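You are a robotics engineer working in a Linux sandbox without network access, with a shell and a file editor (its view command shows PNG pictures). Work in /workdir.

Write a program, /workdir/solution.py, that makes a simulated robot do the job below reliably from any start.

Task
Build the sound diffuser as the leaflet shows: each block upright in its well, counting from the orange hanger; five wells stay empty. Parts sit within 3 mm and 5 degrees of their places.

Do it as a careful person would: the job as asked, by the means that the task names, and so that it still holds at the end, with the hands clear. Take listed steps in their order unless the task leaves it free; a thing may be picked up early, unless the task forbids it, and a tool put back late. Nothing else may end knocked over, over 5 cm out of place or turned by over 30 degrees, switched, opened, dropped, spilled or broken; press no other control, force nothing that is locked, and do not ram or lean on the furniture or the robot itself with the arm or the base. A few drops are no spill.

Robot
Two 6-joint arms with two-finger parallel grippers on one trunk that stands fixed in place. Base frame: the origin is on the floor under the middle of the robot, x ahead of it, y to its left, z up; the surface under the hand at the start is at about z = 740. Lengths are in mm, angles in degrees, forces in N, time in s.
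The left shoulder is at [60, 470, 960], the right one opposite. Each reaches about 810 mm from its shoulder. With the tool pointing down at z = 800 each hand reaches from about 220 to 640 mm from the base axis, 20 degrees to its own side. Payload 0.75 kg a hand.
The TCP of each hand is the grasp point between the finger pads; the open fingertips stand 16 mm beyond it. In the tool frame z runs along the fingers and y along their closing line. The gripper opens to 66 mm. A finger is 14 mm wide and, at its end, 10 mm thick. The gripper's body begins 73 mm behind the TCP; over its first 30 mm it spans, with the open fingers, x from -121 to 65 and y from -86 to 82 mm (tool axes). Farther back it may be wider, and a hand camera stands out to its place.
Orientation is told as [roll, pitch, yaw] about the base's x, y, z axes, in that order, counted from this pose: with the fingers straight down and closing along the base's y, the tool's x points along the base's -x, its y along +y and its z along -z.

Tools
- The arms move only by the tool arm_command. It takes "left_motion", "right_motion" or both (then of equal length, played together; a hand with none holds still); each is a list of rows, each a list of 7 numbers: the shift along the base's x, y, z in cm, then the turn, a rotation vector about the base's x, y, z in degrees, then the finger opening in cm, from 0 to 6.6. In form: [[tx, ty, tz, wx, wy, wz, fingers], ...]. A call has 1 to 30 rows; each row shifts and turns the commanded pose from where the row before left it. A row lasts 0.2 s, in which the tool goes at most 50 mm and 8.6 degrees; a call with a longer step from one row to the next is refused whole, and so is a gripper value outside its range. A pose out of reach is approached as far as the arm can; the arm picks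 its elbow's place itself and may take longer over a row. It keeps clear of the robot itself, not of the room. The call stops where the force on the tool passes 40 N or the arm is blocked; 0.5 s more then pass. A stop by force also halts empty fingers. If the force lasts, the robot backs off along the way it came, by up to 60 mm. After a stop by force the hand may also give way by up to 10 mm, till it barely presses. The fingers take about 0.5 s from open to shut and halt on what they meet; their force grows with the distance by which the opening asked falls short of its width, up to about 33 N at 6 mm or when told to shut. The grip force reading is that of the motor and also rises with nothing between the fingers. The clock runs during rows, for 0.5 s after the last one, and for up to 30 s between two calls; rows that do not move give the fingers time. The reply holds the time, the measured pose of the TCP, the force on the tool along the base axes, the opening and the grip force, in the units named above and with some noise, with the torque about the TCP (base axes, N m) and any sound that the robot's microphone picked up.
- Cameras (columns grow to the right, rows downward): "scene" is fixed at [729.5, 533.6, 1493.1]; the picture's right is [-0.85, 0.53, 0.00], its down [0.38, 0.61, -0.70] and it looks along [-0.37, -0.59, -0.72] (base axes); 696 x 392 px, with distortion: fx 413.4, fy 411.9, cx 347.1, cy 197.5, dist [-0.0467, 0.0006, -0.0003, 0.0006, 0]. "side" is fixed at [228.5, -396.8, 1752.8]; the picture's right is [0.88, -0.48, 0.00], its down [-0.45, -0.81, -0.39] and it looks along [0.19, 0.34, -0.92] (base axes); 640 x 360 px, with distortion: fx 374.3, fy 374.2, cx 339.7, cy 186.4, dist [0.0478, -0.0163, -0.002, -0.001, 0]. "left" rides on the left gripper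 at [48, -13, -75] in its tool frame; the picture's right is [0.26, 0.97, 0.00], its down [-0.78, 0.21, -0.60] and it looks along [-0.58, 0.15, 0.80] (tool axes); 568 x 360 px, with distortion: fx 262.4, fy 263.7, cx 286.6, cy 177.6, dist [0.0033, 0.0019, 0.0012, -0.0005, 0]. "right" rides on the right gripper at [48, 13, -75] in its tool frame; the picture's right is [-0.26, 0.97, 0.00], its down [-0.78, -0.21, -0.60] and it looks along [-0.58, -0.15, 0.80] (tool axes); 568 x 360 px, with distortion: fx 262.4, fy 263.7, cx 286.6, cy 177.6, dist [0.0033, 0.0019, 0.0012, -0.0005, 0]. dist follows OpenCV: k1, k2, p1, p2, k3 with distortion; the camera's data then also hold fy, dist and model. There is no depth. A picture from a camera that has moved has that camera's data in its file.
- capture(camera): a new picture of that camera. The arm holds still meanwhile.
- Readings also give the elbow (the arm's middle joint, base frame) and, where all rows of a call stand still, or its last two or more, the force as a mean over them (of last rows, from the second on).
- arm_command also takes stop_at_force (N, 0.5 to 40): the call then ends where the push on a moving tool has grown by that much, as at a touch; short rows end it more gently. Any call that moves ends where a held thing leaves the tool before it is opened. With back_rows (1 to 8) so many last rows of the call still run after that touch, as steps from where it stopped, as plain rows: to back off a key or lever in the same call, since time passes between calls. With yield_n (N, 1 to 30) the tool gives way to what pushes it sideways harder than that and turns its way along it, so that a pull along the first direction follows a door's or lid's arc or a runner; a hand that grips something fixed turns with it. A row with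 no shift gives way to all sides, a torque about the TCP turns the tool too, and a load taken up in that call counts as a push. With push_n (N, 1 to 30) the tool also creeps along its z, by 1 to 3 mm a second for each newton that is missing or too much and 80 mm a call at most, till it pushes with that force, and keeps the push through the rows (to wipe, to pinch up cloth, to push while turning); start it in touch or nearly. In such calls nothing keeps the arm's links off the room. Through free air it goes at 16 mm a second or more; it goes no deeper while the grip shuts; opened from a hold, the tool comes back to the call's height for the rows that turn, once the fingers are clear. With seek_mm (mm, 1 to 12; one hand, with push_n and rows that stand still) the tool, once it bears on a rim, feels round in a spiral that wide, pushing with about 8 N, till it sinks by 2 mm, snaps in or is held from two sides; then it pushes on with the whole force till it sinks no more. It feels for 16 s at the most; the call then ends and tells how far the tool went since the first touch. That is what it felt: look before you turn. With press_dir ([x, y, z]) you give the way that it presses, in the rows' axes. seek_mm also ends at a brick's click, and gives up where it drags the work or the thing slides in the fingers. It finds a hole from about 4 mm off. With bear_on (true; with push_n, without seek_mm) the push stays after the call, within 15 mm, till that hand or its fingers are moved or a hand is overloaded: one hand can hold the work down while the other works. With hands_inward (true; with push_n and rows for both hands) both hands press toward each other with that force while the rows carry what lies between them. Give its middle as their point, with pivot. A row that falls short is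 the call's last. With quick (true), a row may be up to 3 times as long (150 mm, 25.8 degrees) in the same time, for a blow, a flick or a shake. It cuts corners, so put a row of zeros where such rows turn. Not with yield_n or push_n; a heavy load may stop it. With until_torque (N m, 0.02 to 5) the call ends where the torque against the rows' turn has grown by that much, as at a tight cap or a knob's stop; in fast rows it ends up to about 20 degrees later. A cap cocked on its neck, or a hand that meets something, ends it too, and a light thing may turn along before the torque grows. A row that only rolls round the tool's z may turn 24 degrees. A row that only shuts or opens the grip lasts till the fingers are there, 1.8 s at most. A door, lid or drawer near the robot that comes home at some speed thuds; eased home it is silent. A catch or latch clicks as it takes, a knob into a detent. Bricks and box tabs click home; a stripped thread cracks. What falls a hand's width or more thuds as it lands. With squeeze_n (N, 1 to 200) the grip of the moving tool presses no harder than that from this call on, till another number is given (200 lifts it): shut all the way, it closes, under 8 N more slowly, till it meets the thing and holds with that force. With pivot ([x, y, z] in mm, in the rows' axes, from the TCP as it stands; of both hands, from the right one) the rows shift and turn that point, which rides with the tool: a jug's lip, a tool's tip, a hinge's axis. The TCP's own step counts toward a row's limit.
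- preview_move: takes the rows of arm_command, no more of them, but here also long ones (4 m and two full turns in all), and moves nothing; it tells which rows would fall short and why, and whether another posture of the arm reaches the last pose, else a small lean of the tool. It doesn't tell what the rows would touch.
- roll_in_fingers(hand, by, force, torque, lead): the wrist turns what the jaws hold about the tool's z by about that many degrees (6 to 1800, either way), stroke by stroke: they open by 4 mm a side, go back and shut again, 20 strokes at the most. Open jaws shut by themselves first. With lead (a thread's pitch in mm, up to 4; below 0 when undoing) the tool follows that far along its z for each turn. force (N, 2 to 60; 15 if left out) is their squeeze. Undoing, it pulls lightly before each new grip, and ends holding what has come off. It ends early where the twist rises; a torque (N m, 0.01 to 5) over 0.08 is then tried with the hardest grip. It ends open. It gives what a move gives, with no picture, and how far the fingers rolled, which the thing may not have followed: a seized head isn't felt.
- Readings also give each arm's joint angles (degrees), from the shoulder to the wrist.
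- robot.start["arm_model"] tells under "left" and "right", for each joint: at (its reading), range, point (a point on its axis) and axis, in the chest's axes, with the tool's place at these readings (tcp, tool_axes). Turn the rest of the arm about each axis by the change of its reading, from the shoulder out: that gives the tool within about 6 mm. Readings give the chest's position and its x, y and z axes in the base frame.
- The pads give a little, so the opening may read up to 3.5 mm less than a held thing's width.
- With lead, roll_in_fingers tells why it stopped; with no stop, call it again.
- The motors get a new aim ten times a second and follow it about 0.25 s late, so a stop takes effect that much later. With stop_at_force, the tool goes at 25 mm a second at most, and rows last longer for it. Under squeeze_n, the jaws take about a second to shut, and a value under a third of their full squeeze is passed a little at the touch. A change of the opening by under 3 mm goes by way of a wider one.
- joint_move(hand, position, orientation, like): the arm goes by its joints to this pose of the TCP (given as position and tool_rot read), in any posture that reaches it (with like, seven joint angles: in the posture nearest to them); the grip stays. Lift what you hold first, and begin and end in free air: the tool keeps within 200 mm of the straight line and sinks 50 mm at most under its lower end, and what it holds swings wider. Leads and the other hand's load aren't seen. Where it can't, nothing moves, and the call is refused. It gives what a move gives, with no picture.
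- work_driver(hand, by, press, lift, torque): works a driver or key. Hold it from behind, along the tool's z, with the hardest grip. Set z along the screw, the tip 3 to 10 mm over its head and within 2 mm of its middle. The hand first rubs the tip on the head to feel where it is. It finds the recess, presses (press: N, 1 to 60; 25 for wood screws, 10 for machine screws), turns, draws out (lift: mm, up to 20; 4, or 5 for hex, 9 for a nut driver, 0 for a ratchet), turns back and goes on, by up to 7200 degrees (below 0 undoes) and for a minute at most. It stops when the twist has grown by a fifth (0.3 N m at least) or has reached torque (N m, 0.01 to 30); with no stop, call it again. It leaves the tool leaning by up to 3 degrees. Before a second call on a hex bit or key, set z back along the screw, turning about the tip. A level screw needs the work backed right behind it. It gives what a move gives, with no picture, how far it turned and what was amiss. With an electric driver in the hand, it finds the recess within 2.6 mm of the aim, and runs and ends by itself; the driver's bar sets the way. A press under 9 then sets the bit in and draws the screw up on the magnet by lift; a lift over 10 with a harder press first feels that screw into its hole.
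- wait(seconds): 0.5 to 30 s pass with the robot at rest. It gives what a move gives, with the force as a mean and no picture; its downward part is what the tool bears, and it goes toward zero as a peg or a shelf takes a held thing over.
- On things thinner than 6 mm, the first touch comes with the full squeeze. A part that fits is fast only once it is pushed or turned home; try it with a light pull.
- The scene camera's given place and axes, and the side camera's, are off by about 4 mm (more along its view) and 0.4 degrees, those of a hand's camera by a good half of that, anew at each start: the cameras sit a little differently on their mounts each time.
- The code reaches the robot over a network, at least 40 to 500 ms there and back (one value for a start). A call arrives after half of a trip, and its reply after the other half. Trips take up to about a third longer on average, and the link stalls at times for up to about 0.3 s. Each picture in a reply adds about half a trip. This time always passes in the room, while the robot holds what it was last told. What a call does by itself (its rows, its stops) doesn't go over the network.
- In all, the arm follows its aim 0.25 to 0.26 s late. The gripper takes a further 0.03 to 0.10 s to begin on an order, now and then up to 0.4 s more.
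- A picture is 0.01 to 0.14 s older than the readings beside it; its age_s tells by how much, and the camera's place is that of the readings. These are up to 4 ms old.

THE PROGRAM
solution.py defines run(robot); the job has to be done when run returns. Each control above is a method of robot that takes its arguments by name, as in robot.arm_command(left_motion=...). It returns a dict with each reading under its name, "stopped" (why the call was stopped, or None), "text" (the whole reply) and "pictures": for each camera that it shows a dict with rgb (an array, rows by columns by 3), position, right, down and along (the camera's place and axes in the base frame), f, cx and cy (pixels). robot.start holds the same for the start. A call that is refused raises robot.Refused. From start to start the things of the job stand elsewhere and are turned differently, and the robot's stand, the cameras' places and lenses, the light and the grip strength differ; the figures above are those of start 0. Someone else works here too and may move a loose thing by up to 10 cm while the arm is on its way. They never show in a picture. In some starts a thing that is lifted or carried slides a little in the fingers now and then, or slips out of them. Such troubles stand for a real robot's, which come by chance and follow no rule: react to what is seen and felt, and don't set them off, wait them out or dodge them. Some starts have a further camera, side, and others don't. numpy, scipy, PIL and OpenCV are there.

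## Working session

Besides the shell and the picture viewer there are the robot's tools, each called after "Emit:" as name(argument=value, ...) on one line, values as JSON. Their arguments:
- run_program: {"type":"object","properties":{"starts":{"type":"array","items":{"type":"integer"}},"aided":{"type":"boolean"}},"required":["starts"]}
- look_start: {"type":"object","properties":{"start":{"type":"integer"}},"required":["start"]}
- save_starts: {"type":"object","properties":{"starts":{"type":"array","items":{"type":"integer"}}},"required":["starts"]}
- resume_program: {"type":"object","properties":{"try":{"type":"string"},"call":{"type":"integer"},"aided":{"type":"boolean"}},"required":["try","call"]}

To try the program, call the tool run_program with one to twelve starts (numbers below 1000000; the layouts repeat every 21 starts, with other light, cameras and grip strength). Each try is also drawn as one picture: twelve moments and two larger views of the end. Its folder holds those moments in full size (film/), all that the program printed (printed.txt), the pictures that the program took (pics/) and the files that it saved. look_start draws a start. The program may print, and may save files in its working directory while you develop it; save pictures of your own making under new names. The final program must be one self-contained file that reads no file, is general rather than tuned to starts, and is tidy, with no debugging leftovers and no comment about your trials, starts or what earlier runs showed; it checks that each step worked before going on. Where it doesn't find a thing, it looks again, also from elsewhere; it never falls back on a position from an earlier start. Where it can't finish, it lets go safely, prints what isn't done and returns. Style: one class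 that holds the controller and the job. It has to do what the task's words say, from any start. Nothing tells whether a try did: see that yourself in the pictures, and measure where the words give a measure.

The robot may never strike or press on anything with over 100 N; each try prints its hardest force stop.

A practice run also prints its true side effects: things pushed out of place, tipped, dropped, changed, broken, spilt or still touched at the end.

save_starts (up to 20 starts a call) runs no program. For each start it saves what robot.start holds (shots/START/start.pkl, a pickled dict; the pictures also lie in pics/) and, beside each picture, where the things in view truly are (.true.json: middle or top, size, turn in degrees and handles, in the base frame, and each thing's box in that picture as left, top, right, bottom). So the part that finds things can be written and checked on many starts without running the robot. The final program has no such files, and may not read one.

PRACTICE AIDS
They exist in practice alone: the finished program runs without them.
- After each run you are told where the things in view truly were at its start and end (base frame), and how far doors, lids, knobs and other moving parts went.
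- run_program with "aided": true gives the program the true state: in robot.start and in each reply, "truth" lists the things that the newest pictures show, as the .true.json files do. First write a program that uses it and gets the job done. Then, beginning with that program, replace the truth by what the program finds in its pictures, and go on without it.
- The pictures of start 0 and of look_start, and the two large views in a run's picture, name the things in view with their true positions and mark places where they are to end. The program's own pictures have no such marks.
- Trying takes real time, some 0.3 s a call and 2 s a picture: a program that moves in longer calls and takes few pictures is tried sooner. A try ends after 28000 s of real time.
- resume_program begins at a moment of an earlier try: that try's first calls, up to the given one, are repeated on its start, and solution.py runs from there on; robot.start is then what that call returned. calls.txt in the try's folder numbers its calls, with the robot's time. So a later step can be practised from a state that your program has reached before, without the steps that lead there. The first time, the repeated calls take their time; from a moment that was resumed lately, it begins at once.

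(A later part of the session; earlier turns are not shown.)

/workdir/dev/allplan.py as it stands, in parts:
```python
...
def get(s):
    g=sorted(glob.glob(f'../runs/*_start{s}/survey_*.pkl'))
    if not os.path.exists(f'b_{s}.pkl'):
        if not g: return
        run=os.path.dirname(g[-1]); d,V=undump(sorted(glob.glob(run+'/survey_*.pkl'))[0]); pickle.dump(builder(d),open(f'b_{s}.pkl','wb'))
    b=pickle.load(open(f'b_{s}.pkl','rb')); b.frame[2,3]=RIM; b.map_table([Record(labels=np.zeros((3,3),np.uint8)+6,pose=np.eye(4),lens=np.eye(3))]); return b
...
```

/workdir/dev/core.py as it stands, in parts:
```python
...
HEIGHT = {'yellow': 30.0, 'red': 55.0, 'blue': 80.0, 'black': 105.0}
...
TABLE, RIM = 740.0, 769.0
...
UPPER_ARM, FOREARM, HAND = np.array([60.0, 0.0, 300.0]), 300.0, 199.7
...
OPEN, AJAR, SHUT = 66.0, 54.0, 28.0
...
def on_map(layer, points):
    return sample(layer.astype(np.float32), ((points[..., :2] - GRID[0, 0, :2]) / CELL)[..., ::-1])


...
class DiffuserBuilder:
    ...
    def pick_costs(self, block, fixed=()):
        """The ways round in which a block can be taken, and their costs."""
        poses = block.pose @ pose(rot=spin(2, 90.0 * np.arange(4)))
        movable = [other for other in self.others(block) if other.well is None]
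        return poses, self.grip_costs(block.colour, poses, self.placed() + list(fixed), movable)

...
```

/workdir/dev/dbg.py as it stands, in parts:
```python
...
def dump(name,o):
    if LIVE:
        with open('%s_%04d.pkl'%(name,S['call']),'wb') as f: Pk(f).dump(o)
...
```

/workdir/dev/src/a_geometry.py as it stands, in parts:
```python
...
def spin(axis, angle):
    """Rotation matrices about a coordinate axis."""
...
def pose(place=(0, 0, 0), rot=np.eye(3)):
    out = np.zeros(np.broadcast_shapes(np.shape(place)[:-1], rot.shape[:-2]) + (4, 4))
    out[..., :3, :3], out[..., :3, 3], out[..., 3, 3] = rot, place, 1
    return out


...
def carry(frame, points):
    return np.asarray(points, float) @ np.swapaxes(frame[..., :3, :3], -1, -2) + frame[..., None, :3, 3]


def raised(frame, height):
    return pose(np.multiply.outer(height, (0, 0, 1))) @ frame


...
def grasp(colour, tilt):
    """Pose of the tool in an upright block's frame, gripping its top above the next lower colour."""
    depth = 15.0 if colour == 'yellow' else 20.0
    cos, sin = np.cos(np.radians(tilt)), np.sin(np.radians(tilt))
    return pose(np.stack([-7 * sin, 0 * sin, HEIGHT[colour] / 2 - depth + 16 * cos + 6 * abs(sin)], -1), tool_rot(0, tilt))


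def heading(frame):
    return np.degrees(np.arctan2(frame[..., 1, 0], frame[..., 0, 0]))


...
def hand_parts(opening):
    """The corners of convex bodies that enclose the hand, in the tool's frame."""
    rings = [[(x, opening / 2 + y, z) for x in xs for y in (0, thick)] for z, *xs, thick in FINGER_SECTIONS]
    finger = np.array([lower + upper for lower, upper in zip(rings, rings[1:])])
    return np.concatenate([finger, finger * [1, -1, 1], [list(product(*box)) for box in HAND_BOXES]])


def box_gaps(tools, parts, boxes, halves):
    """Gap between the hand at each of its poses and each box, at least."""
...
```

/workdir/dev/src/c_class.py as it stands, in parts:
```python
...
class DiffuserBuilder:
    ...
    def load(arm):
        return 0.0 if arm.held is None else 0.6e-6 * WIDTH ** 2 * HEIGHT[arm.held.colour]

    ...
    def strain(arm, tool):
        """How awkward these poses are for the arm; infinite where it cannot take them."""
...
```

```bash
cd /workdir/runs; grep -v "found\|settle" 013_start9/out.txt | cut -c1-200 | head -90
```

```text
  28 calibrated left 12 12 [ 0.5 -0.3  0.4 -1.4  0.3  1.9  0.  -0.1 -0.2 -0.1  1.2  5.7 -2.9 -0.  -0.2 -0.9  1.5 -0.6 -0.3 -0.   0. ]
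  53 calibrated right 12 12 [ 1.5  0.  -0.4 -4.7 -0.6 -2.5  0.  -0.  -0.1 -0.3 -2.8 10.3 -4.4 -0.1 -0.1 -1.  -0.6 -1.5 -0.1 -0.1 -0.1]
  53 frame [466. -74. 769.] 0.0
  86 survey [5, 5, 5, 5]
  86 time 219.83432340621948 29.036755015
  86 MOVE yellow left tilt 30.0 from [583. 236.] -37 to ((1, 0), array([1, 1])) 0 cost 0.8
  89   confirm [-0.9  0.4 -0.   0.  -0.  -0.3] 62 68 votes 56 0
  92   gripped 36.8 lies [ 0.9  1.2  1.8 -0.2 -0.6  0.2] fit [ 0.9  0.8 -0.   0.2 -0.  -0.4] 37 54
  92   grip [ 0.4 -0.1 -0.3  0.1  0.8 -0. ] 44 54 [0.6 0.4 0.2] gap 36.8
  95   grip [ 0.7 -0.2 -0.7  0.1  0.3 -0.1] 45 55 [0.6 0.4 0.3] gap 36.8
  95   frame [-0.  -0.2  0. ] 110 110 [0.1 0.1 0.1] 0 40
  97    low back [-0.7  1.6] depth -16.9 rot [-0.4 -0.2 -0.2] F [ 2.  -1.6  4.3]
  98    hover back [1.5 1.2] depth -4.8 rot [-4.2  3.9  0. ] F [ 0.6 -1.7  3.3]
  99   grip [ 0.6 -0.1 -0.6  0.1 -1.  -0.1] 52 55 [0.5 0.5 0.2] gap 36.8
 100    dip back [1.2 1.7] depth 1.6 rot [-4.2  3.9 -0.2] F [ 1.8 -1.8  3.6]
 101    slide back [ 0.2 -0.5] depth 3.1 rot [-4.2  4.  -0.1] F [-2.7  0.7  3.8]
 102    down back [ 0.6 -0.1] depth 9.1 rot [-4.2  4.2 -0.3] F [-2.7  1.5  3.6]
 103    upright back [0.3 0.2] depth 9.0 rot [-0.3  0.4 -0.1] F [-9.7 15.7  2.5]
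 106   confirm [-0.4 -0.5 -0.   0.   0.  -0.1] 53 67 votes 49 2
 106 MOVE yellow right tilt 20.0 from [340.  94.] 41 to ((0, 4), array([-1,  1])) 0 cost 0.5
 111   confirm [-0.1  0.7 -0.  -0.  -0.   0.1] 63 80 votes 68 0
 114   gripped 37.3 lies [ 0.5  0.   0.6  0.  -0.3  0.2] fit [-0.2  0.1  0.  -0.1 -0.   0.2] 33 59
 114   grip [-0.  -0.   0.  -0.  -0.9 -0.1] 48 59 [0.5 0.6 0.2] gap 37.3
 117   grip [ 0.1 -0.  -0.4  0.1 -0.8 -0.2] 56 60 [0.5 0.5 0.2] gap 37.3
 117   frame [0.4 0.3 0.1] 123 123 [0.1 0.1 0.1] 0 35
 119    low back [1.  0.3] depth -14.8 rot [ 0.1 -0.2  0.1] F [2.1 2.4 2.6]
 120    hover back [1.7 3.2] depth -4.5 rot [-3.9 -4.2 -0. ] F [2.5 0.2 3.6]
 121   grip [ 0.2  0.3 -0.3  0.  -1.9 -0.2] 56 60 [0.5 0.5 0.2] gap 37.3
 122    dip back [1.7 3. ] depth 2.1 rot [-3.9 -4.3  0.1] F [3.6 1.6 4.6]
 123    slide back [-0.9 -1.1] depth 3.1 rot [-3.9 -4.4 -0. ] F [-1.2 -3.2  3.4]
 124    down back [-0.6 -0.7] depth 8.4 rot [-4.1 -4.5  0.1] F [-0.3 -2.3  5. ]
 125    upright back [-0.7 -0.9] depth 10.5 rot [-0.7 -0.5 -0.1] F [-8.4 -4.4  1.8]
 128   confirm [-1.7  0.6 -0.  -0.   0.   0.1] 57 80 votes 50 8
 128 MOVE red right tilt 25.0 from [ 530. -262.] -35 to ((0, 2), array([-1,  1])) 0 cost 0.3
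 132   confirm [-1.2  0.8 -0.   0.  -0.  -0.2] 76 77 votes 55 3
 135   gripped 36.9 lies [ 0.2  0.9 -0.4  0.1 -0.2  0. ] fit [ 0.   0.1 -0.  -0.  -0.   0.2] 52 66
 135   grip [ 0.8 -0.1 -0.6  0.   0.6  0.1] 54 66 [0.5 0.4 0.2] gap 36.9
 138   grip [ 0.9 -0.2 -0.8 -0.1  0.5  0.1] 64 67 [0.4 0.4 0.2] gap 36.9
 138   frame [-0.4  0.1 -0. ] 119 121 [0.1 0.1 0.1] 0 31
 140    low back [1.6 0.6] depth -16.9 rot [ 0.2 -0.4 -0.2] F [2.2 2.8 2.7]
 141    hover back [1.9 3.3] depth -3.3 rot [-4.  -3.6 -0.3] F [-1.9 -2.5  2.9]
 142   grip [ 0.9 -0.1 -0.9 -0.1 -0.5  0.1] 54 67 [0.5 0.4 0.2] gap 36.9
 143    hover back [2.7 1.9] depth -5.5 rot [-3.6 -4.2 -0.2] F [2.1 2.1 3. ]
 144   grip [ 1.1 -0.1 -1.1 -0.1 -0.5  0. ] 56 67 [0.5 0.4 0.2] gap 36.9
 145    dip back [2.5 1.2] depth 1.4 rot [-3.7 -4.1  0.1] F [-1.5 -2.   5.3]
 146    dip back [2.3 1.2] depth 1.5 rot [-3.8 -4.1  0.1] F [-1.8 -2.4  4.6]
 147    dip back [2.  0.9] depth 2.0 rot [-3.7 -4.2  0.2] F [-3.8 -3.3  4.2]
 148    slide back [ 0.7 -1.5] depth 2.3 rot [-3.6 -4.4 -0.1] F [ 0.9 -2.2  2.4]
 149    down back [ 0.7 -1.5] depth 3.0 rot [-3.8 -4.5 -0.1] F [-2.8 -2.5  9.4]
 151    hover back [2.5 1.2] depth -4.8 rot [-3.8 -4.3  0.3] F [1.5 1.  2.9]
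 152   grip [ 1.2 -0.1 -1.2 -0.  -0.5  0.1] 64 67 [0.5 0.4 0.1] gap 36.9
 153    dip back [2.8 0.6] depth 1.0 rot [-3.7 -4.4  0.4] F [0.6 2.3 3.8]
 154    dip back [2.6 0.6] depth 1.9 rot [-3.7 -4.4  0.4] F [2.4 1.3 3.4]
 155    slide back [-1.4 -0. ] depth 5.1 rot [-4.4 -4.1 -0.1] F [ -9.  -11.8   2. ]
 156    down back [-1.1 -0.3] depth 8.5 rot [-4.4 -4.2 -0. ] F [-6.2 -8.   3.5]
 157    upright back [-1.  -0.2] depth 10.8 rot [-0.7 -0.3  0.2] F [ 3.8  4.5 -2.9]
 160   confirm [-0.7  0.3 -0.   0.  -0.   0.1] 67 76 votes 63 0
 160 PLAN no arm can move the yellow block
 160 MOVE black right tilt 30.0 from [ 521. -443.] 46 to ((1, 1), array([ 1, -1])) 0 cost 0.3
 165   confirm [-1.6  0.2 -0.   0.  -0.  -0.4] 64 72 votes 32 12
 168   gripped 37.2 lies [ 0.5  0.2 -0.6 -0.1 -0.2  0.1] fit [ 0.1  0.2 -0.1 -0.  -0.  -0. ] 28 63
 168   grip [ 2.7 -0.3 -1.7 -0.1 -0.8  0.2] 59 65 [0.6 0.4 0.2] gap 37.2
 171   grip [ 5.2 -0.2 -4.1 -0.1 -3.3  0. ] 57 68 [0.6 0.4 0.2] gap 37.2
 171   frame [ 0.  -0.2  0. ] 145 145 [0.1 0.1 0.1] 0 30
 175    low back [-0.5  1.3] depth -15.4 rot [ 0.1 -0.3  0.2] F [1.3 2.2 3.4]
 176    hover back [2.7 1.1] depth -3.8 rot [3.8 4.  0.1] F [ 0.2 -0.9  3.1]
 177   grip [ 6.3 -0.2 -4.6 -0.1 -4.3 -0. ] 69 70 [0.5 0.4 0.1] gap 37.2
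 178    dip back [0.8 2.1] depth -3.6 rot [4.  3.7 0.2] F [-0.2  0.5  6.1]
 179    dip back [-1.6  3.9] depth -3.4 rot [4.3 3.2 0.6] F [2.6 3.9 8.7]
 180    dip back [-4.8  5.5] depth -3.0 rot [4.7 2.6 0.9] F [ 4.4  6.9 12.2]
 181    dip back [-6.3  6.3] depth -3.1 rot [4.8 2.3 0.8] F [ 0.7  1.6 14.7]
 182    hover back [2.3 1.1] depth -3.7 rot [3.8 4.  0.1] F [-0.9 -1.5  4. ]
 183   grip [ 1.2 -0.3 -3.1  0.   2.9  0.1] 41 63 [0.7 0.4 0.5] gap 37.2
 184    dip back [0.1 2.5] depth -3.1 rot [4.2 3.5 0.2] F [4.1 5.2 7.2]
 185    dip back [-1.2  3.1] depth -3.2 rot [4.3 3.3 0.4] F [0.1 0.2 7.7]
 186    dip back [-4.2  4.1] depth -3.1 rot [4.5 2.8 0.6] F [ 0.3  1.7 12.4]
 187    dip back [-7.8  5.6] depth -2.7 rot [4.9 2.  0.9] F [ 5.2  5.5 14.7]
 188    hover back [1.1 2.1] depth -5.8 rot [4.2 3.8 0.3] F [1.8 1.9 1.9]
 189   grip [-0.9 -0.5 -2.3 -0.1  5.8  0.2] 42 60 [0.7 0.4 0.6] gap 37.4
 190    dip back [0.8 3. ] depth 0.5 rot [4.5 3.7 0.4] F [-0.4  1.1  4. ]
 191    dip back [0.4 3.2] depth 1.1 rot [4.5 3.6 0.3] F [ 0.4 -0.1  2.8]
 192    dip back [0.1 3.1] depth 2.3 rot [4.5 3.6 0.4] F [-1.7 -1.7  4.1]
 193    slide back [0.2 2.4] depth 6.0 rot [4.6 4.  0.2] F [-5.3 -3.9  0. ]
 194    down back [0.2 2.4] depth 8.3 rot [4.6 4.  0.2] F [-1.3  1.6  3. ]
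 195    upright back [-0.4  1.8] depth 7.6 rot [ 0.7  0.4 -0.1] F [-6.8 -8.2  0.5]
 198   confirm [-1.1  0.1 -0.   0.  -0.   0. ] 57 70 votes 49 2
 200 time 520.3774783611298 39.929860298
```

```bash
cd /workdir/runs; grep -v "found" 013_start10/out.txt | cut -c1-200 | tail -50; echo ======; grep -v "found" 013_start11/out.txt | cut -c1-200 | tail -32
```

```text
  28 calibrated left 12 12 [ 0.1  0.   0.7 -0.5  0.6  2.1  0.  -0.  -0.2 -0.2  1.8 -1.5 -2.9  0.  -0.6  0.7 -0.3  1.9 -0.5  0.1  0.1]
  53 calibrated right 12 12 [ 1.3 -0.  -0.3 -4.8  1.3 -2.3  0.  -0.  -0.1 -0.1  0.7  3.5 -1.4 -0.3  0.2 -0.7 -0.2  2.  -0.3  0.   0. ]
  53 frame [464. -82. 769.] 0.0
  86 survey [5, 5, 5, 5]
  86 time 197.75437808036804 29.898241448
  86 MOVE yellow left tilt 30.0 from [333. 109.] -2 to ((1, 0), array([-1, -1])) -90 cost 0.7
  89   confirm [-0.7  0.2 -0.  -0.  -0.  -0.1] 46 69 votes 46 3
  90    settle [-0.4  1.6 -0.5] [ 0.3  0.  -0. ] F [-2.2  5.4  3.7]
  92   gripped 36.9 lies [ 0.5  1.1 -1.3  0.   0.   0. ] fit [ 0.4 -0.2 -0.  -0.  -0.  -0.4] 34 52
  92   grip [ 1.1  0.2 -1.   0.  -1.6 -0.1] 48 52 [0.5 0.4 0.2] gap 36.9
  95   grip [ 2.3  0.1 -3.1  0.1 -3.2 -0. ] 45 56 [0.5 0.5 0.4] gap 36.9
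  95   frame [-0.1  0.2  0. ] 113 113 [0.1 0.1 0.1] 0 36
  97    low back [ 0.3 -0.8] depth -15.9 rot [-0.1  0.1 -0. ] F [-5.6  4.2  1.8]
  98    hover back [0.4 3. ] depth -1.9 rot [ 3.9 -3.7 -0.1] F [-12.3  11.4   2.7]
  99   grip [ 2.1  0.2 -3.1  0.  -4.2  0.1] 54 56 [0.5 0.5 0.2] gap 36.9
 100    dip back [1.6 2.1] depth -1.4 rot [ 3.7 -3.9  0. ] F [-4.9  4.4  1.8]
 101    dip back [2.3 1.4] depth -0.0 rot [ 3.5 -4.2 -0. ] F [ 3.5 -1.6  2. ]
 102    dip back [2.5 1.3] depth 0.5 rot [ 3.5 -4.3 -0.1] F [0.  0.8 5.8]
 103    dip back [2.6 1.5] depth 0.8 rot [ 3.5 -4.4 -0.1] F [-2.2  2.7  6.2]
 104    hover back [2.6 1.7] depth -6.6 rot [ 3.5 -4.1  0.1] F [-2.3  3.1  2.6]
 105   grip [ 2.2  0.2 -3.2  0.  -4.1  0.1] 50 56 [0.5 0.5 0.2] gap 36.9
 106    hover back [3.8 2.2] depth -5.3 rot [ 3.8 -4.4  0.2] F [-0.9  1.6  2.2]
 107   grip [ 2.2  0.2 -3.2  0.  -4.2  0.1] 49 56 [0.5 0.5 0.2] gap 36.9
 108    hover back [3.8 0.9] depth -6.5 rot [ 3.6 -4.5  0.1] F [ 0.9 -1.   2.6]
 109   grip [ 2.1  0.2 -3.1  0.  -4.1  0.1] 51 56 [0.5 0.5 0.2] gap 36.9
 110    hover back [2.2 0.8] depth -6.7 rot [ 3.4 -4.1  0. ] F [ 3.1 -2.   3.2]
 111   grip [ 2.1  0.2 -3.1  0.  -4.1  0.1] 51 56 [0.5 0.5 0.2] gap 36.9
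 112    dip back [1.7 0.7] depth -1.3 rot [ 3.5 -4.1 -0.3] F [0.8 0.1 7.2]
 113    dip back [2.2 0.8] depth -1.1 rot [ 3.4 -4.2 -0.2] F [-3.7  5.3  9.4]
 114    dip back [3.2 1. ] depth -0.6 rot [ 3.2 -4.2 -0.2] F [-3.7  6.5 11.1]
 115    dip back [4.2 0.6] depth 0.9 rot [ 3.1 -4.5 -0.3] F [-0.8  2.3 13.2]
 116    hover back [2.8 1.4] depth -5.0 rot [ 3.9 -4.2  0.1] F [ 3.5 -2.5  3. ]
 117   grip [ 2.   0.3 -3.  -0.  -3.6  0.1] 50 56 [0.5 0.5 0.2] gap 36.9
 118    hover back [-0.1  3.3] depth -1.3 rot [ 4.2 -3.7  0. ] F [-11.2   8.9   2.2]
 119   grip [ 1.9  0.1 -3.  -0.  -3.4 -0.1] 46 56 [0.5 0.5 0.2] gap 36.9
 120    hover back [0.7 3.2] depth -1.2 rot [ 4.2 -3.7  0.1] F [-10.9   9.3   1.8]
 121   grip [ 1.8  0.1 -3.  -0.  -3.4 -0. ] 46 56 [0.5 0.5 0.2] gap 36.9
 121 Traceback (most recent call last):
  File "solution.py", line 17, in run
    else: b.insert(move.arm, move.well, move.quarter, move.corner); break
          ~~~~~~~~^^^^^^^^^^^^^^^^^^^^^^^^^^^^^^^^^^^^^^^^^^^^^^^^
  File "/workdir/dev/core.py", line 1171, in insert
    raise RuntimeError(f'the {block.colour} block did not go into its well')
RuntimeError: the yellow block did not go into its well

 121 time 293.80926990509033 31.672692771
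======
  28 calibrated left 12 12 [ 0.  -0.3  0.3  0.2  0.2  0.7  0.  -0.1 -0.3 -0.2  0.1  1.7 -3.1  0.2  0.  -0.2 -0.5  1.3  0.  -0.2 -0.2]
  53 calibrated right 12 12 [ 0.6 -0.3  0.5 -1.9 -0.5 -4.7  0.  -0.  -0.2 -0.2  1.5  6.  -1.1 -0.2 -0.1  0.1 -0.5 -3.9 -0.1  0.2  0.1]
  53 frame [466. -26. 769.] 0.0
  86 survey [5, 5, 5, 5]
  86 time 224.67266535758972 28.422084734
  86 MOVE blue left tilt -50.0 from [673. 124.] -171 to [304. 284.] 100 cost 1.4
  90   confirm [-0.6 -0.3 -0.   0.  -0.  -0. ] 104 112 votes 100 0
  91    settle [-0.9  0.1 -3. ] [0.1 0.2 0.2] F [-11.3  10.    4. ]
  93   gripped 37.3 lies [ 0.2 -1.6 -2.6 -0.1 -0.1  0. ] fit [-0.3  1.6  0.   0.1  0.  -0.1] 74 80
  93   grip [-0.   0.  -0.1  0.1  0.1 -0. ] 75 81 [0.2 0.5 0.2] gap 37.3
  98   grip [ 0.1 -0.1 -0.2 -0.   0.  -0.1] 77 80 [0.2 0.5 0.2] gap 37.2
  99    settle [-1.9  2.2 -3.2] [0.2 0.9 0.5] F [-3.9  0.   4. ]
 100    settle [ 0.5 -0.6  0. ] [-0.1 -0.2  0.3] F [ 1.9  1.8 -5.5]
 101   set down [ 0.3  0.9 -1.   0.3  0.4 -0.1] F [-5.4  1.4 10.2]
 104   confirm [-0.2 -0.4 -0.  -0.  -0.  -0.9] 90 112 votes 100 0
 104 MOVE yellow left tilt 45.0 from [652.  42.] -28 to [460. 268.] -93 cost 1.4
 109   confirm [-0.2  0.2 -0.  -0.  -0.   0.2] 41 53 votes 41 0
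 110    settle [ 1.7 -1.7  6. ] [-0.6 -0.4  0.5] F [-14.6  12.9   4.2]
 110 Traceback (most recent call last):
  File "solution.py", line 15, in run
    b.pick(move.arm, move.block, move.start, move.tilt)
    ~~~~~~^^^^^^^^^^^^^^^^^^^^^^^^^^^^^^^^^^^^^^^^^^^^^
  File "/workdir/dev/core.py", line 1079, in pick
    raise RuntimeError(f'the fingers did not get down beside the {block.colour} block')
RuntimeError: the fingers did not get down beside the yellow block

 110 time 331.8175542354584 42.603704542
```

```bash
cd /workdir/runs; grep -v "found" 013_start12/out.txt | cut -c1-200 | tail -n +5 | head -60
```

```text
  86 time 213.9030728340149 29.68513869
  86 MOVE blue right tilt 5.0 from [305.  42.] 62 to [ 500. -448.] 11 cost 0.0
  90   confirm [-0.1 -0.3 -0.  -0.   0.   0.5] 109 112 votes 100 0
  91    settle [0.4 0.1 1.6] [ 0.3 -0.3  0.3] F [2.  2.3 2.4]
  93   gripped 37.0 lies [-0.4 -0.8  1.3 -0.1 -0.3  0.4] fit [-0.6  0.6 -0.   0.1  0.  -0.3] 83 92
  93   grip [ 0.4 -0.1 -0.8  0.   0.3 -0.3] 83 92 [0.3 0.4 0.1] gap 37.0
  96   grip [ 0.5 -0.3 -3.4  0.1  0.2  0.1] 84 92 [0.3 0.5 0.1] gap 37.0
  97    settle [-2.5  0.1 -2.5] [ 0.2  0.2 -0.1] F [ 2.1 -0.5  1.7]
  98   set down [ 1.  -0.2  3.1 -0.1 -0.4 -0. ] F [-10.4  -1.7  10.3]
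 101   confirm [ 0.8 -0.2 -0.   0.  -0.  -0.1] 93 112 votes 98 0
 101 MOVE yellow right tilt 30.0 from [313. 129.] 63 to ((0, 4), array([ 1, -1])) 0 cost 0.6
 105   confirm [-1.  -0.1 -0.   0.  -0.  -0.4] 56 63 votes 51 0
 106    settle [0.3 0.3 0.5] [ 0.1 -0.1  0.1] F [ -4.1 -11.    3.3]
 108   gripped 37.2 lies [ 0.7 -1.2  0.7 -0.1 -0.4 -0. ] fit [ 0.9  0.4 -0.  -0.  -0.   0.3] 45 54
 108   grip [ 0.5 -0.1 -0.4 -0.   0.4  0.1] 47 57 [0.5 0.4 0.8] gap 37.2
 111   grip [ 0.3 -0.1 -0.4  0.   0.5  0. ] 49 54 [0.5 0.4 0.2] gap 37.2
 111   frame [0.1 0.1 0.1] 112 112 [0.1 0.1 0.1] 0 38
 113    low back [-0.7  0.3] depth -17.4 rot [ 0.2 -0.3  0.1] F [1.1 1.7 2.8]
 114    hover back [1.3 1.8] depth -3.3 rot [ 4.3  3.8 -0.1] F [-2.3 -2.4  2.2]
 115   grip [ 0.7 -0.1 -0.7  0.  -0.8  0.1] 53 55 [0.5 0.4 0.2] gap 37.2
 116    dip back [0.9 1.6] depth -0.1 rot [ 4.3  3.7 -0.2] F [2.  1.9 2.9]
 117    dip back [0.8 1.2] depth 1.8 rot [ 4.3  3.7 -0.2] F [0.5 1.2 2.9]
 118    slide back [ 0.3 -0.5] depth 3.9 rot [ 4.2  3.9 -0.3] F [-5.4 -4.   3.6]
 119    down back [0.1 0.2] depth 7.9 rot [ 4.3  3.9 -0.1] F [-0.1  1.6  3. ]
 120    upright back [-0.1 -0.1] depth 9.6 rot [ 0.7  0.7 -0.3] F [-10.8 -11.5   2.2]
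 123   confirm [ 0.2 -0.1 -0.   0.  -0.  -0.4] 58 69 votes 50 3
 123 MOVE yellow left tilt 25.0 from [591. 321.] -21 to ((2, 3), array([1, 1])) -90 cost 0.5
 128   confirm [ 0.1  0.2 -0.  -0.  -0.   0.9] 65 79 votes 67 0
 129    settle [ 0.   0.1 -0.8] [0.2 0.1 0.1] F [-7.7  2.4  3.6]
 131   gripped 36.9 lies [ 0.5 -0.3 -0.6  0.4  0.2  0. ] fit [ 1.2  1.  -0.  -0.  -0.  -0.2] 34 53
 131   grip [ 0.8  0.3 -0.8 -0.  -1.3 -0. ] 51 53 [0.5 0.5 0.2] gap 36.9
 134   grip [ 1.6  0.2 -4.9 -0.  -3.1 -0.1] 58 59 [0.5 0.5 0.2] gap 36.9
 134   frame [-0.2  0.3 -0.1] 111 111 [0.1 0.1 0.1] 0 32
 136    low back [-2.3 -0.7] depth -16.4 rot [-0.5 -0.1  0.3] F [ 0.7 -0.6  3.2]
 137    hover back [1.7 2.6] depth -5.8 rot [-4.3  3.9  0. ] F [-0.7 -0.3  4.1]
 138   grip [ 2.8  0.1 -7.7 -0.  -5.6 -0. ] 57 61 [0.5 0.6 0.2] gap 36.9
 139    dip back [-1.2  3.1] depth -2.6 rot [-5.   3.7  0.2] F [ 1.2 -0.3  6.1]
 140    dip back [-1.6  3.2] depth -2.4 rot [-5.1  3.7  0.2] F [-9.4  8.6 11.4]
 141    dip back [-2.4  3.8] depth -2.2 rot [-5.4  3.7  0.1] F [-6.9  7.8 12.7]
 142    dip back [-2.2  4.5] depth -1.8 rot [-5.6  3.7  0. ] F [-3.1  4.6 15.6]
 143    hover back [1.2 1.8] depth -5.4 rot [-4.5  4.   0.1] F [-7.4  6.8  4.3]
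 144   grip [ 2.7  0.2 -7.3  0.  -5.5 -0.1] 56 61 [0.5 0.6 0.2] gap 36.9
 145    dip back [-1.1  1.3] depth -1.8 rot [-4.8  3.8  0.2] F [-6.9  6.6  7.4]
 146    dip back [-1.5  1.4] depth -1.8 rot [-4.8  3.7  0.3] F [-9.3  8.7  8.6]
 147    dip back [-2.   2.2] depth -1.5 rot [-4.9  3.8  0.3] F [-11.9  12.2  14.3]
 148    dip back [-1.9  2.9] depth -1.5 rot [-5.1  3.9  0.3] F [-5.5  6.8 15.9]
 149    hover back [1.9 2.1] depth -5.7 rot [-4.   3.9  0.3] F [-1.4 -0.3  3.6]
 150   grip [ 2.7  0.2 -7.2  0.1 -5.8 -0.2] 56 61 [0.5 0.6 0.2] gap 36.9
 151    dip back [-1.   2.7] depth -2.3 rot [-4.7  3.5  0.6] F [0.9 0.9 6.6]
 152    dip back [-1.4  2.9] depth -2.1 rot [-4.8  3.4  0.5] F [-4.6  4.7  9.4]
 153    dip back [-1.9  3.5] depth -1.8 rot [-5.   3.5  0.7] F [-11.1  11.1  13.9]
 154    dip back [-2.1  4.1] depth -1.6 rot [-5.2  3.5  0.5] F [-6.3  6.4 15.7]
 155    hover back [2.5 2.9] depth -5.2 rot [-4.2  3.9 -0. ] F [ 0.  -2.   3.1]
 156   grip [ 2.4  0.2 -7.1  0.  -4.5 -0.1] 55 61 [0.5 0.6 0.2] gap 36.9
 157    hover back [0.7 2.4] depth -4.3 rot [-4.5  4.2  0.5] F [ 6.3 -5.2  5.8]
 158   grip [ 2.2  0.2 -7.1 -0.  -3.6 -0. ] 54 61 [0.5 0.6 0.2] gap 36.9
 159    dip back [-1.1  1.8] depth -2.7 rot [-4.5  3.9  0.5] F [-3.1  3.4  6.9]
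 160    dip back [-1.6  2.2] depth -2.4 rot [-4.8  3.8  0.4] F [-6.2  7.4 10.8]
 161    dip back [-2.1  2.7] depth -2.1 rot [-5.   3.9  0.5] F [-5.8  7.3 13.3]
 162    dip back [-2.1  3.8] depth -1.7 rot [-5.3  3.8  0.4] F [-2.3  4.  16.3]
```

View /workdir/runs/013_start12/film.png

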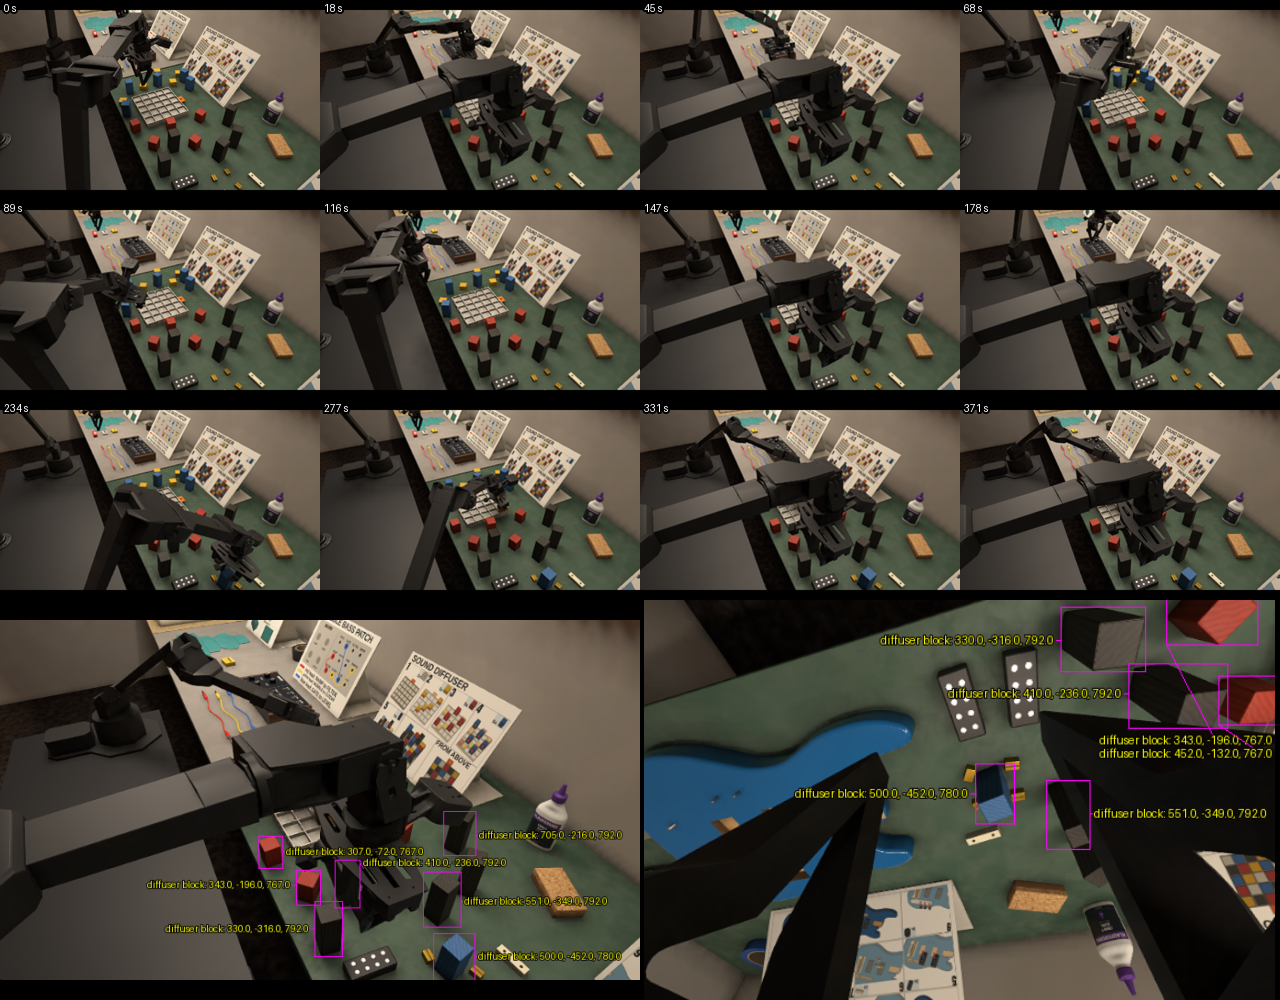

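```bash
cd /workdir/dev; cat plansim.py allplan.py pv.py dv.py; ls ../shots/9 ../shots/9/pics; python - <<'E'
import json,glob
for s in range(21):
    seen={}
    for f in glob.glob(f'/workdir/shots/{s}/pics/*.true.json'):
        d=json.load(open(f))
        L=d if isinstance(d,list) else d.get('things',d)
        for t in L:
            seen[(t['name'],tuple(t.get('middle',t.get('top'))))]=t
    print(s,len(seen),end='; ')
print(list(seen.values())[0], set(k[0] for k in seen))
E
```

```text
from dv import *
from dbg import undump
import core
def builder(d):
    b=DiffuserBuilder.__new__(DiffuserBuilder); b.__dict__.update(d); return b
def simulate(b,verbose=False):
    t0=time.process_time(); n=0; tilts=[0]; aside=0
    while True:
        colour=next((c for c in HEIGHT if b.open_wells(c)),None)
        if colour is None or n>70: break
        try: m=b.plan_move(colour)
        except RuntimeError as e: print('   FAIL',e,len(b.placed())); break
        n+=1; tilts.append(m.tilt); aside+=m.block.colour!=colour
        if verbose: print(m.block.colour,m.arm.name,m.tilt,m.start[:2,3].round(),round(heading(m.start)),(m.well,m.corner) if m.well else m.end[:2,3].round(),round(heading(m.end)),'%.1f'%m.cost)
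        m.block.pose=m.end; m.block.well=m.well
    return 'moves %d aside %d tilts %d..%d cpu %.0f'%(n,aside,min(tilts),max(tilts),time.process_time()-t0)
if __name__=='__main__':
  for s in map(int,sys.argv[1:]):
    b,L=pickle.load(open(f'cal7_{s}.pkl','rb')); V=[v for v in L['views'] if v.name in SIDE]
    b.mat=None; b.blocks=[]; t0=time.process_time(); import dbg; dbg.S['quiet']=True; b.map_table(V); b.find_blocks(V); print(s,len(b.blocks),time.process_time()-t0)
    print(simulate(b,len(sys.argv)==2))
from pv import *
import dbg; dbg.S['quiet']=True
def get(s):
    g=sorted(glob.glob(f'../runs/*_start{s}/survey_*.pkl'))
    if not os.path.exists(f'b_{s}.pkl'):
        if not g: return
        run=os.path.dirname(g[-1]); d,V=undump(sorted(glob.glob(run+'/survey_*.pkl'))[0]); pickle.dump(builder(d),open(f'b_{s}.pkl','wb'))
    b=pickle.load(open(f'b_{s}.pkl','rb')); b.frame[2,3]=RIM; b.map_table([Record(labels=np.zeros((3,3),np.uint8)+6,pose=np.eye(4),lens=np.eye(3))]); return b
if __name__=='__main__':
  for s in map(int,sys.argv[1:]):
    b=get(s)
    if b is None: continue
    print(s,len(b.blocks),simulate(b,len(sys.argv)==2),flush=True)
    if len(b.placed())<20:
        c=next(c for c in HEIGHT if b.open_wells(c)); print('    wells',b.open_wells(c),'stuck',[(k.colour,k.pose[:2,3].round(),round(heading(k.pose))) for k in b.blocks if k.well is None and not np.isfinite(b.pick_costs(k)[1].min())])
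from plansim import *
def draw(b,k=2):
    im=np.zeros(GRID.shape[:2]+(3,),np.uint8); im[b.mat]=(40,110,60); im[...,0]+=np.uint8((b.ground-TABLE)*.7)
    im=cv2.resize(im,None,fx=k,fy=k,interpolation=0)
    def px(p): return np.round(((p[:,:2]-GRID[0,0,:2])/CELL*k+k/2)[:,::-1]).astype(np.int32)
    cv2.polylines(im,[cv2.convexHull(px(carry(b.frame,box_corners(FRAME_HALF))))],True,(255,255,255))
    for q in b.blocks: cv2.fillConvexPoly(im,cv2.convexHull(px(corners_of(q))),PAL[LABEL[q.colour]].tolist() if q.colour!='black' else (130,130,130))
    return im[::-1,::-1].copy()
import os
os.environ['OMP_NUM_THREADS']=os.environ['OPENBLAS_NUM_THREADS']='1'
from core import *
from lib import sheet
import pickle, json, glob, time
np.set_printoptions(linewidth=200,suppress=True,precision=2)
def log(run,s): return pickle.load(open(f'/workdir/runs/{run:03d}_start{s}/log.pkl','rb'))
PAL=np.array([(40,110,60),(255,220,0),(230,30,30),(40,90,255),(0,0,0),(220,220,220),(150,0,150)],np.uint8)
def dots(im,uv,col=(255,0,0),k=2):
    for u in uv:
        if abs(u).max()<5000: cv2.circle(im,tuple(np.round((u+.5)*k-.5).astype(int).tolist()),1,col,-1)
def big(v,k=2): return cv2.resize(v.rgb,None,fx=k,fy=k,interpolation=cv2.INTER_CUBIC)
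def scatter(x,y,c,title='',W=260,H=240):
    im=np.full((H,W,3),255,np.uint8); x0,x1,y0,y1=x.min(),x.max()+1e-6,y.min(),y.max()+1e-6
    for a,b,k in zip(x,y,c): cv2.circle(im,(int(8+(a-x0)/(x1-x0)*(W-16)),int(H-18-(b-y0)/(y1-y0)*(H-36))),1,(220,0,0) if k>0 else (0,0,220),-1)
    cv2.putText(im,'%s y %.2f..%.2f'%(title,y0,y1),(2,12),0,.42,(0,0,0)); cv2.putText(im,'x %.2f..%.2f'%(x0,x1),(2,H-3),0,.42,(0,0,0)); im[:,-1]=im[-1]=0; return im
../shots/9:
pics
start.pkl

../shots/9/pics:
000_left.json
000_left.png
000_left.true.json
000_right.json
000_right.png
000_right.true.json
000_scene.json
000_scene.png
000_scene.true.json
000_side.json
000_side.png
000_side.true.jsonTraceback (most recent call last):
  File "<stdin>", line 8, in <module>
TypeError: 'NoneType' object is not iterable
```

```bash
cd /workdir/dev; python - <<'E'
import json,glob,pickle
T={}
for s in range(21):
    seen={}
    for s2 in (s,s+21):
      for f in glob.glob(f'/workdir/shots/{s2}/pics/*.true.json'):
        d=json.load(open(f))
        L=d if isinstance(d,list) else d.get('things',d)
        for t in L:
            k=t.get('middle') or t.get('top')
            if k and s2==s: seen[(t['name'],tuple(k))]=t
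    T[s]=list(seen.values())
    print(s,sum('block' in k[0] for k in seen),end='; ')
print([t for t in T[20] if 'block' in t['name']][0], set(t['name'] for t in T[20]))
print([t for t in T[20] if 'block' not in t['name']])
pickle.dump(T,open('truth.pkl','wb'))
E
```

```text
0 0; 1 0; 2 0; 3 0; 4 0; 5 0; 6 0; 7 0; 8 0; 9 0; 10 0; 11 0; 12 0; 13 0; 14 0; 15 0; 16 0; 17 0; 18 0; 19 0; 20 0; Traceback (most recent call last):
  File "<stdin>", line 14, in <module>
IndexError: list index out of range
```

```bash
cd /workdir/dev; head -c 700 ../shots/9/pics/000_scene.true.json; echo; grep -n "true" lib.py | head
```

```text
{"time_s": 0.0, "things": [{"name": "diffuser block", "centre": [316.0, -18.0, 780.0], "size": [38.0, 38.0, 80.0], "yaw": -163.0, "tilt": 0, "foot_top_z": [740.0, 820.0], "box": [413, 225, 437, 265]}, {"name": "diffuser block", "centre": [322.0, -233.0, 767.0], "size": [38.0, 38.0, 55.0], "yaw": 2.0, "tilt": 0, "foot_top_z": [740.0, 795.0], "box": [431, 176, 451, 204]}, {"name": "diffuser block", "centre": [358.0, -292.0, 792.0], "size": [38.0, 38.0, 105.0], "yaw": 10.0, "tilt": 0, "foot_top_z": [740.0, 845.0], "box": [422, 145, 441, 186]}, {"name": "diffuser block", "centre": [339.0, 88.0, 755.0], "size": [38.0, 38.0, 30.0], "yaw": 41.0, "tilt": 0, "foot_top_z": [740.0, 770.0], "box": [386,
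```

```bash
cd /workdir/dev; cat > far.py <<'E'
from dv import *
T={}
for s in range(21):
    seen={}
    for f in glob.glob(f'/workdir/shots/{s}/pics/*.true.json'):
        for t in json.load(open(f))['things']:
            if t.get('centre'): seen[(t['name'],tuple(t['centre']))]=t
    T[s]=list(seen.values())
pickle.dump(T,open('truth.pkl','wb'))
COL={v:k for k,v in HEIGHT.items()}
tl=np.arange(-60,75,1.0)
def best(t,skews,back=0):
    c=COL[t['size'][2]]; out=(999,)
    for sk in skews:
      for k in range(4):
        P=pose(t['centre'],spin(2,t['yaw']+90*k+sk)); tools=P@pose((-back*np.sign(tl))[:,None]*[1,0,0])@grasp(c,tl)
        pts=carry(tools,hand_parts(AJAR).reshape(-1,3)); ok=pts[...,2].min(1)>TABLE+2.5
        for side in (1,-1):
            w=np.linalg.norm(tools[:,:3,3]-tools[:,:3,2]*HAND-[60,470*side,960],axis=1); w[~ok]=999
            i=w.argmin(); out=min(out,(round(w[i]),side,tl[i],sk))
    return out
for s in range(21):
    B=[t for t in T[s] if 'diffuser block' in t['name']]
    print(s,len(B),[ (t['name'],t['centre']) for t in T[s] if 'diffuser block' not in t['name'] and 'frame' in t['name']])
    for t in B:
        a=best(t,[0])
        if a[0]>590: print('    ',COL[t['size'][2]],t['centre'][:2],t['yaw']%90,*a,'| back10',*best(t,[0],10),'| skew15',*best(t,[-15,15],10),'| skew25',*best(t,[-25,25],10))
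E
python far.py
```

```text
0 16 []
1 16 []
2 16 []
3 16 []
     red [684.0, -80.0] 89.0 592 -1 73.0 0 | back10 585 -1 73.0 0 | skew15 555 -1 73.0 15 | skew25 544 -1 73.0 25
4 16 []
5 16 []
6 16 []
     red [647.0, -24.0] 75.0 605 -1 73.0 0 | back10 597 1 73.0 0 | skew15 564 -1 73.0 -15 | skew25 549 -1 73.0 -25
     yellow [665.0, -87.0] 77.0 608 -1 62.0 0 | back10 603 -1 62.0 0 | skew15 566 -1 62.0 -15 | skew25 548 -1 62.0 -25
7 16 []
8 16 []
9 16 []
10 16 []
11 16 []
     black [657.0, -60.0] 81.0 600 -1 74.0 0 | back10 595 -1 74.0 0 | skew15 554 -1 74.0 15 | skew25 535 -1 74.0 25
12 16 []
     blue [685.0, 89.0] 20.0 598 1 74.0 0 | back10 591 1 74.0 0 | skew15 555 1 74.0 15 | skew25 540 1 74.0 25
13 16 []
14 16 []
15 16 []
16 16 []
17 16 []
18 16 []
19 16 []
20 16 []
```

```bash
cd /workdir/dev; cat > diag.py <<'E'
from allplan import *
def diag(b,k,skews=(0,)):
    for sk in skews:
      for turn in range(4):
        P=k.pose@pose(rot=spin(2,90.*turn+sk)); tools=P@grasp(k.colour,TILTS); parts=hand_parts(AJAR)
        pts=carry(tools,parts.reshape(-1,3)); g=(pts[...,2]-on_map(b.ground,pts)).min(1); tb=pts[...,2].min(1)-TABLE
        fr=box_gaps(tools,parts,raised(b.frame,-FRAME_HALF[2])[None],FRAME_HALF[None])[:,0]
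        for arm in b.arms.values():
            ok=np.isfinite(b.strain(arm,tools)); up=np.isfinite(b.strain(arm,raised(tools,90)))
            if ok.any(): print('   ',sk,arm.name,round(heading(P)),' '.join('%d:g%d/t%d/f%d%s'%(t,x,y,z,'' if u else 'U') for t,x,y,z,u in zip(TILTS[ok],g[ok],tb[ok],fr[ok],up[ok])))
if __name__=='__main__':
  for s in map(int,sys.argv[1:]):
    b=get(s)
    for k in b.blocks:
        c=b.pick_costs(k)[1].min()
        if c>2: print(s,k.colour,k.pose[:2,3].round(),round(heading(k.pose))%90,c,'frame',b.frame[:2,3].round()); diag(b,k,(0,-12,12) if not np.isfinite(c) else ())
E
python diag.py 2 3 4 5 6 9 10 11 12
```

```text
2 yellow [646.  38.] 19 inf frame [ 466. -126.]
    12 left -59 55:g14/t14/f43 60:g6/t6/f45 65:g-2/t-2/f46
3 red [687. -76.] 0 inf frame [468. -26.]
    12 right 12 55:g34/t34/f6 60:g26/t26/f-2 65:g17/t17/f-11
3 yellow [673.  91.] 13 inf frame [468. -26.]
3 blue [744. 225.] 4 3.050295146457761 frame [468. -26.]
4 red [ 660. -142.] 13 2.8252713502115667 frame [466.  22.]
4 yellow [748. 319.] 36 inf frame [466.  22.]
    12 left 138 -50:g-8/t-8/f99
    12 left -42 45:g14/t14/f99 50:g14/t14/f99 55:g14/t14/f99 60:g6/t6/f99 65:g-2/t-2/f99
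5 yellow [671. -67.] 40 inf frame [ 464. -126.]
    12 right 52 60:g6/t6/f-2
5 black [ 796. -347.] 8 3.5215381889236568 frame [ 464. -126.]
6 yellow [656. 100.] 79 2.966225061038626 frame [460. -32.]
6 red [643. -26.] 75 inf frame [460. -32.]
    -12 right 63 55:g34/t34/f6 60:g26/t26/f-2 65:g17/t17/f-8
6 yellow [661. -88.] 77 inf frame [460. -32.]
    -12 right 65 55:g14/t14/f8 60:g6/t6/f8
9 yellow [638.  94.] 64 2.8457159490211654 frame [466. -74.]
9 black [682.  24.] 58 inf frame [466. -74.]
    12 left -20 70:g58/t58/f29
9 red [ 593. -415.] 1 2.6234269018381826 frame [466. -74.]
11 black [658. -56.] 82 inf frame [466. -26.]
    -12 right 70 55:g84/t84/f55 60:g76/t76/f47 65:g67/t67/f38 70:g58/t58/f29
    12 right -176 -50:g61/t61/f32
    12 right 4 50:g84/t84/f65 55:g84/t84/f56 60:g76/t76/f47 65:g67/t67/f38 70:g58/t58/f29
11 yellow [652.  42.] 62 3.242481207422971 frame [466. -26.]
11 yellow [551. 179.] 82 2.716414806442629 frame [466. -26.]
12 blue [686.  93.] 20 inf frame [466.  24.]
    12 left 122 -50:g36/t36/f45
    12 left -58 50:g58/t58/f46 55:g58/t58/f45 60:g51/t51/f44 65:g42/t42/f39 70:g33/t33/f34
```

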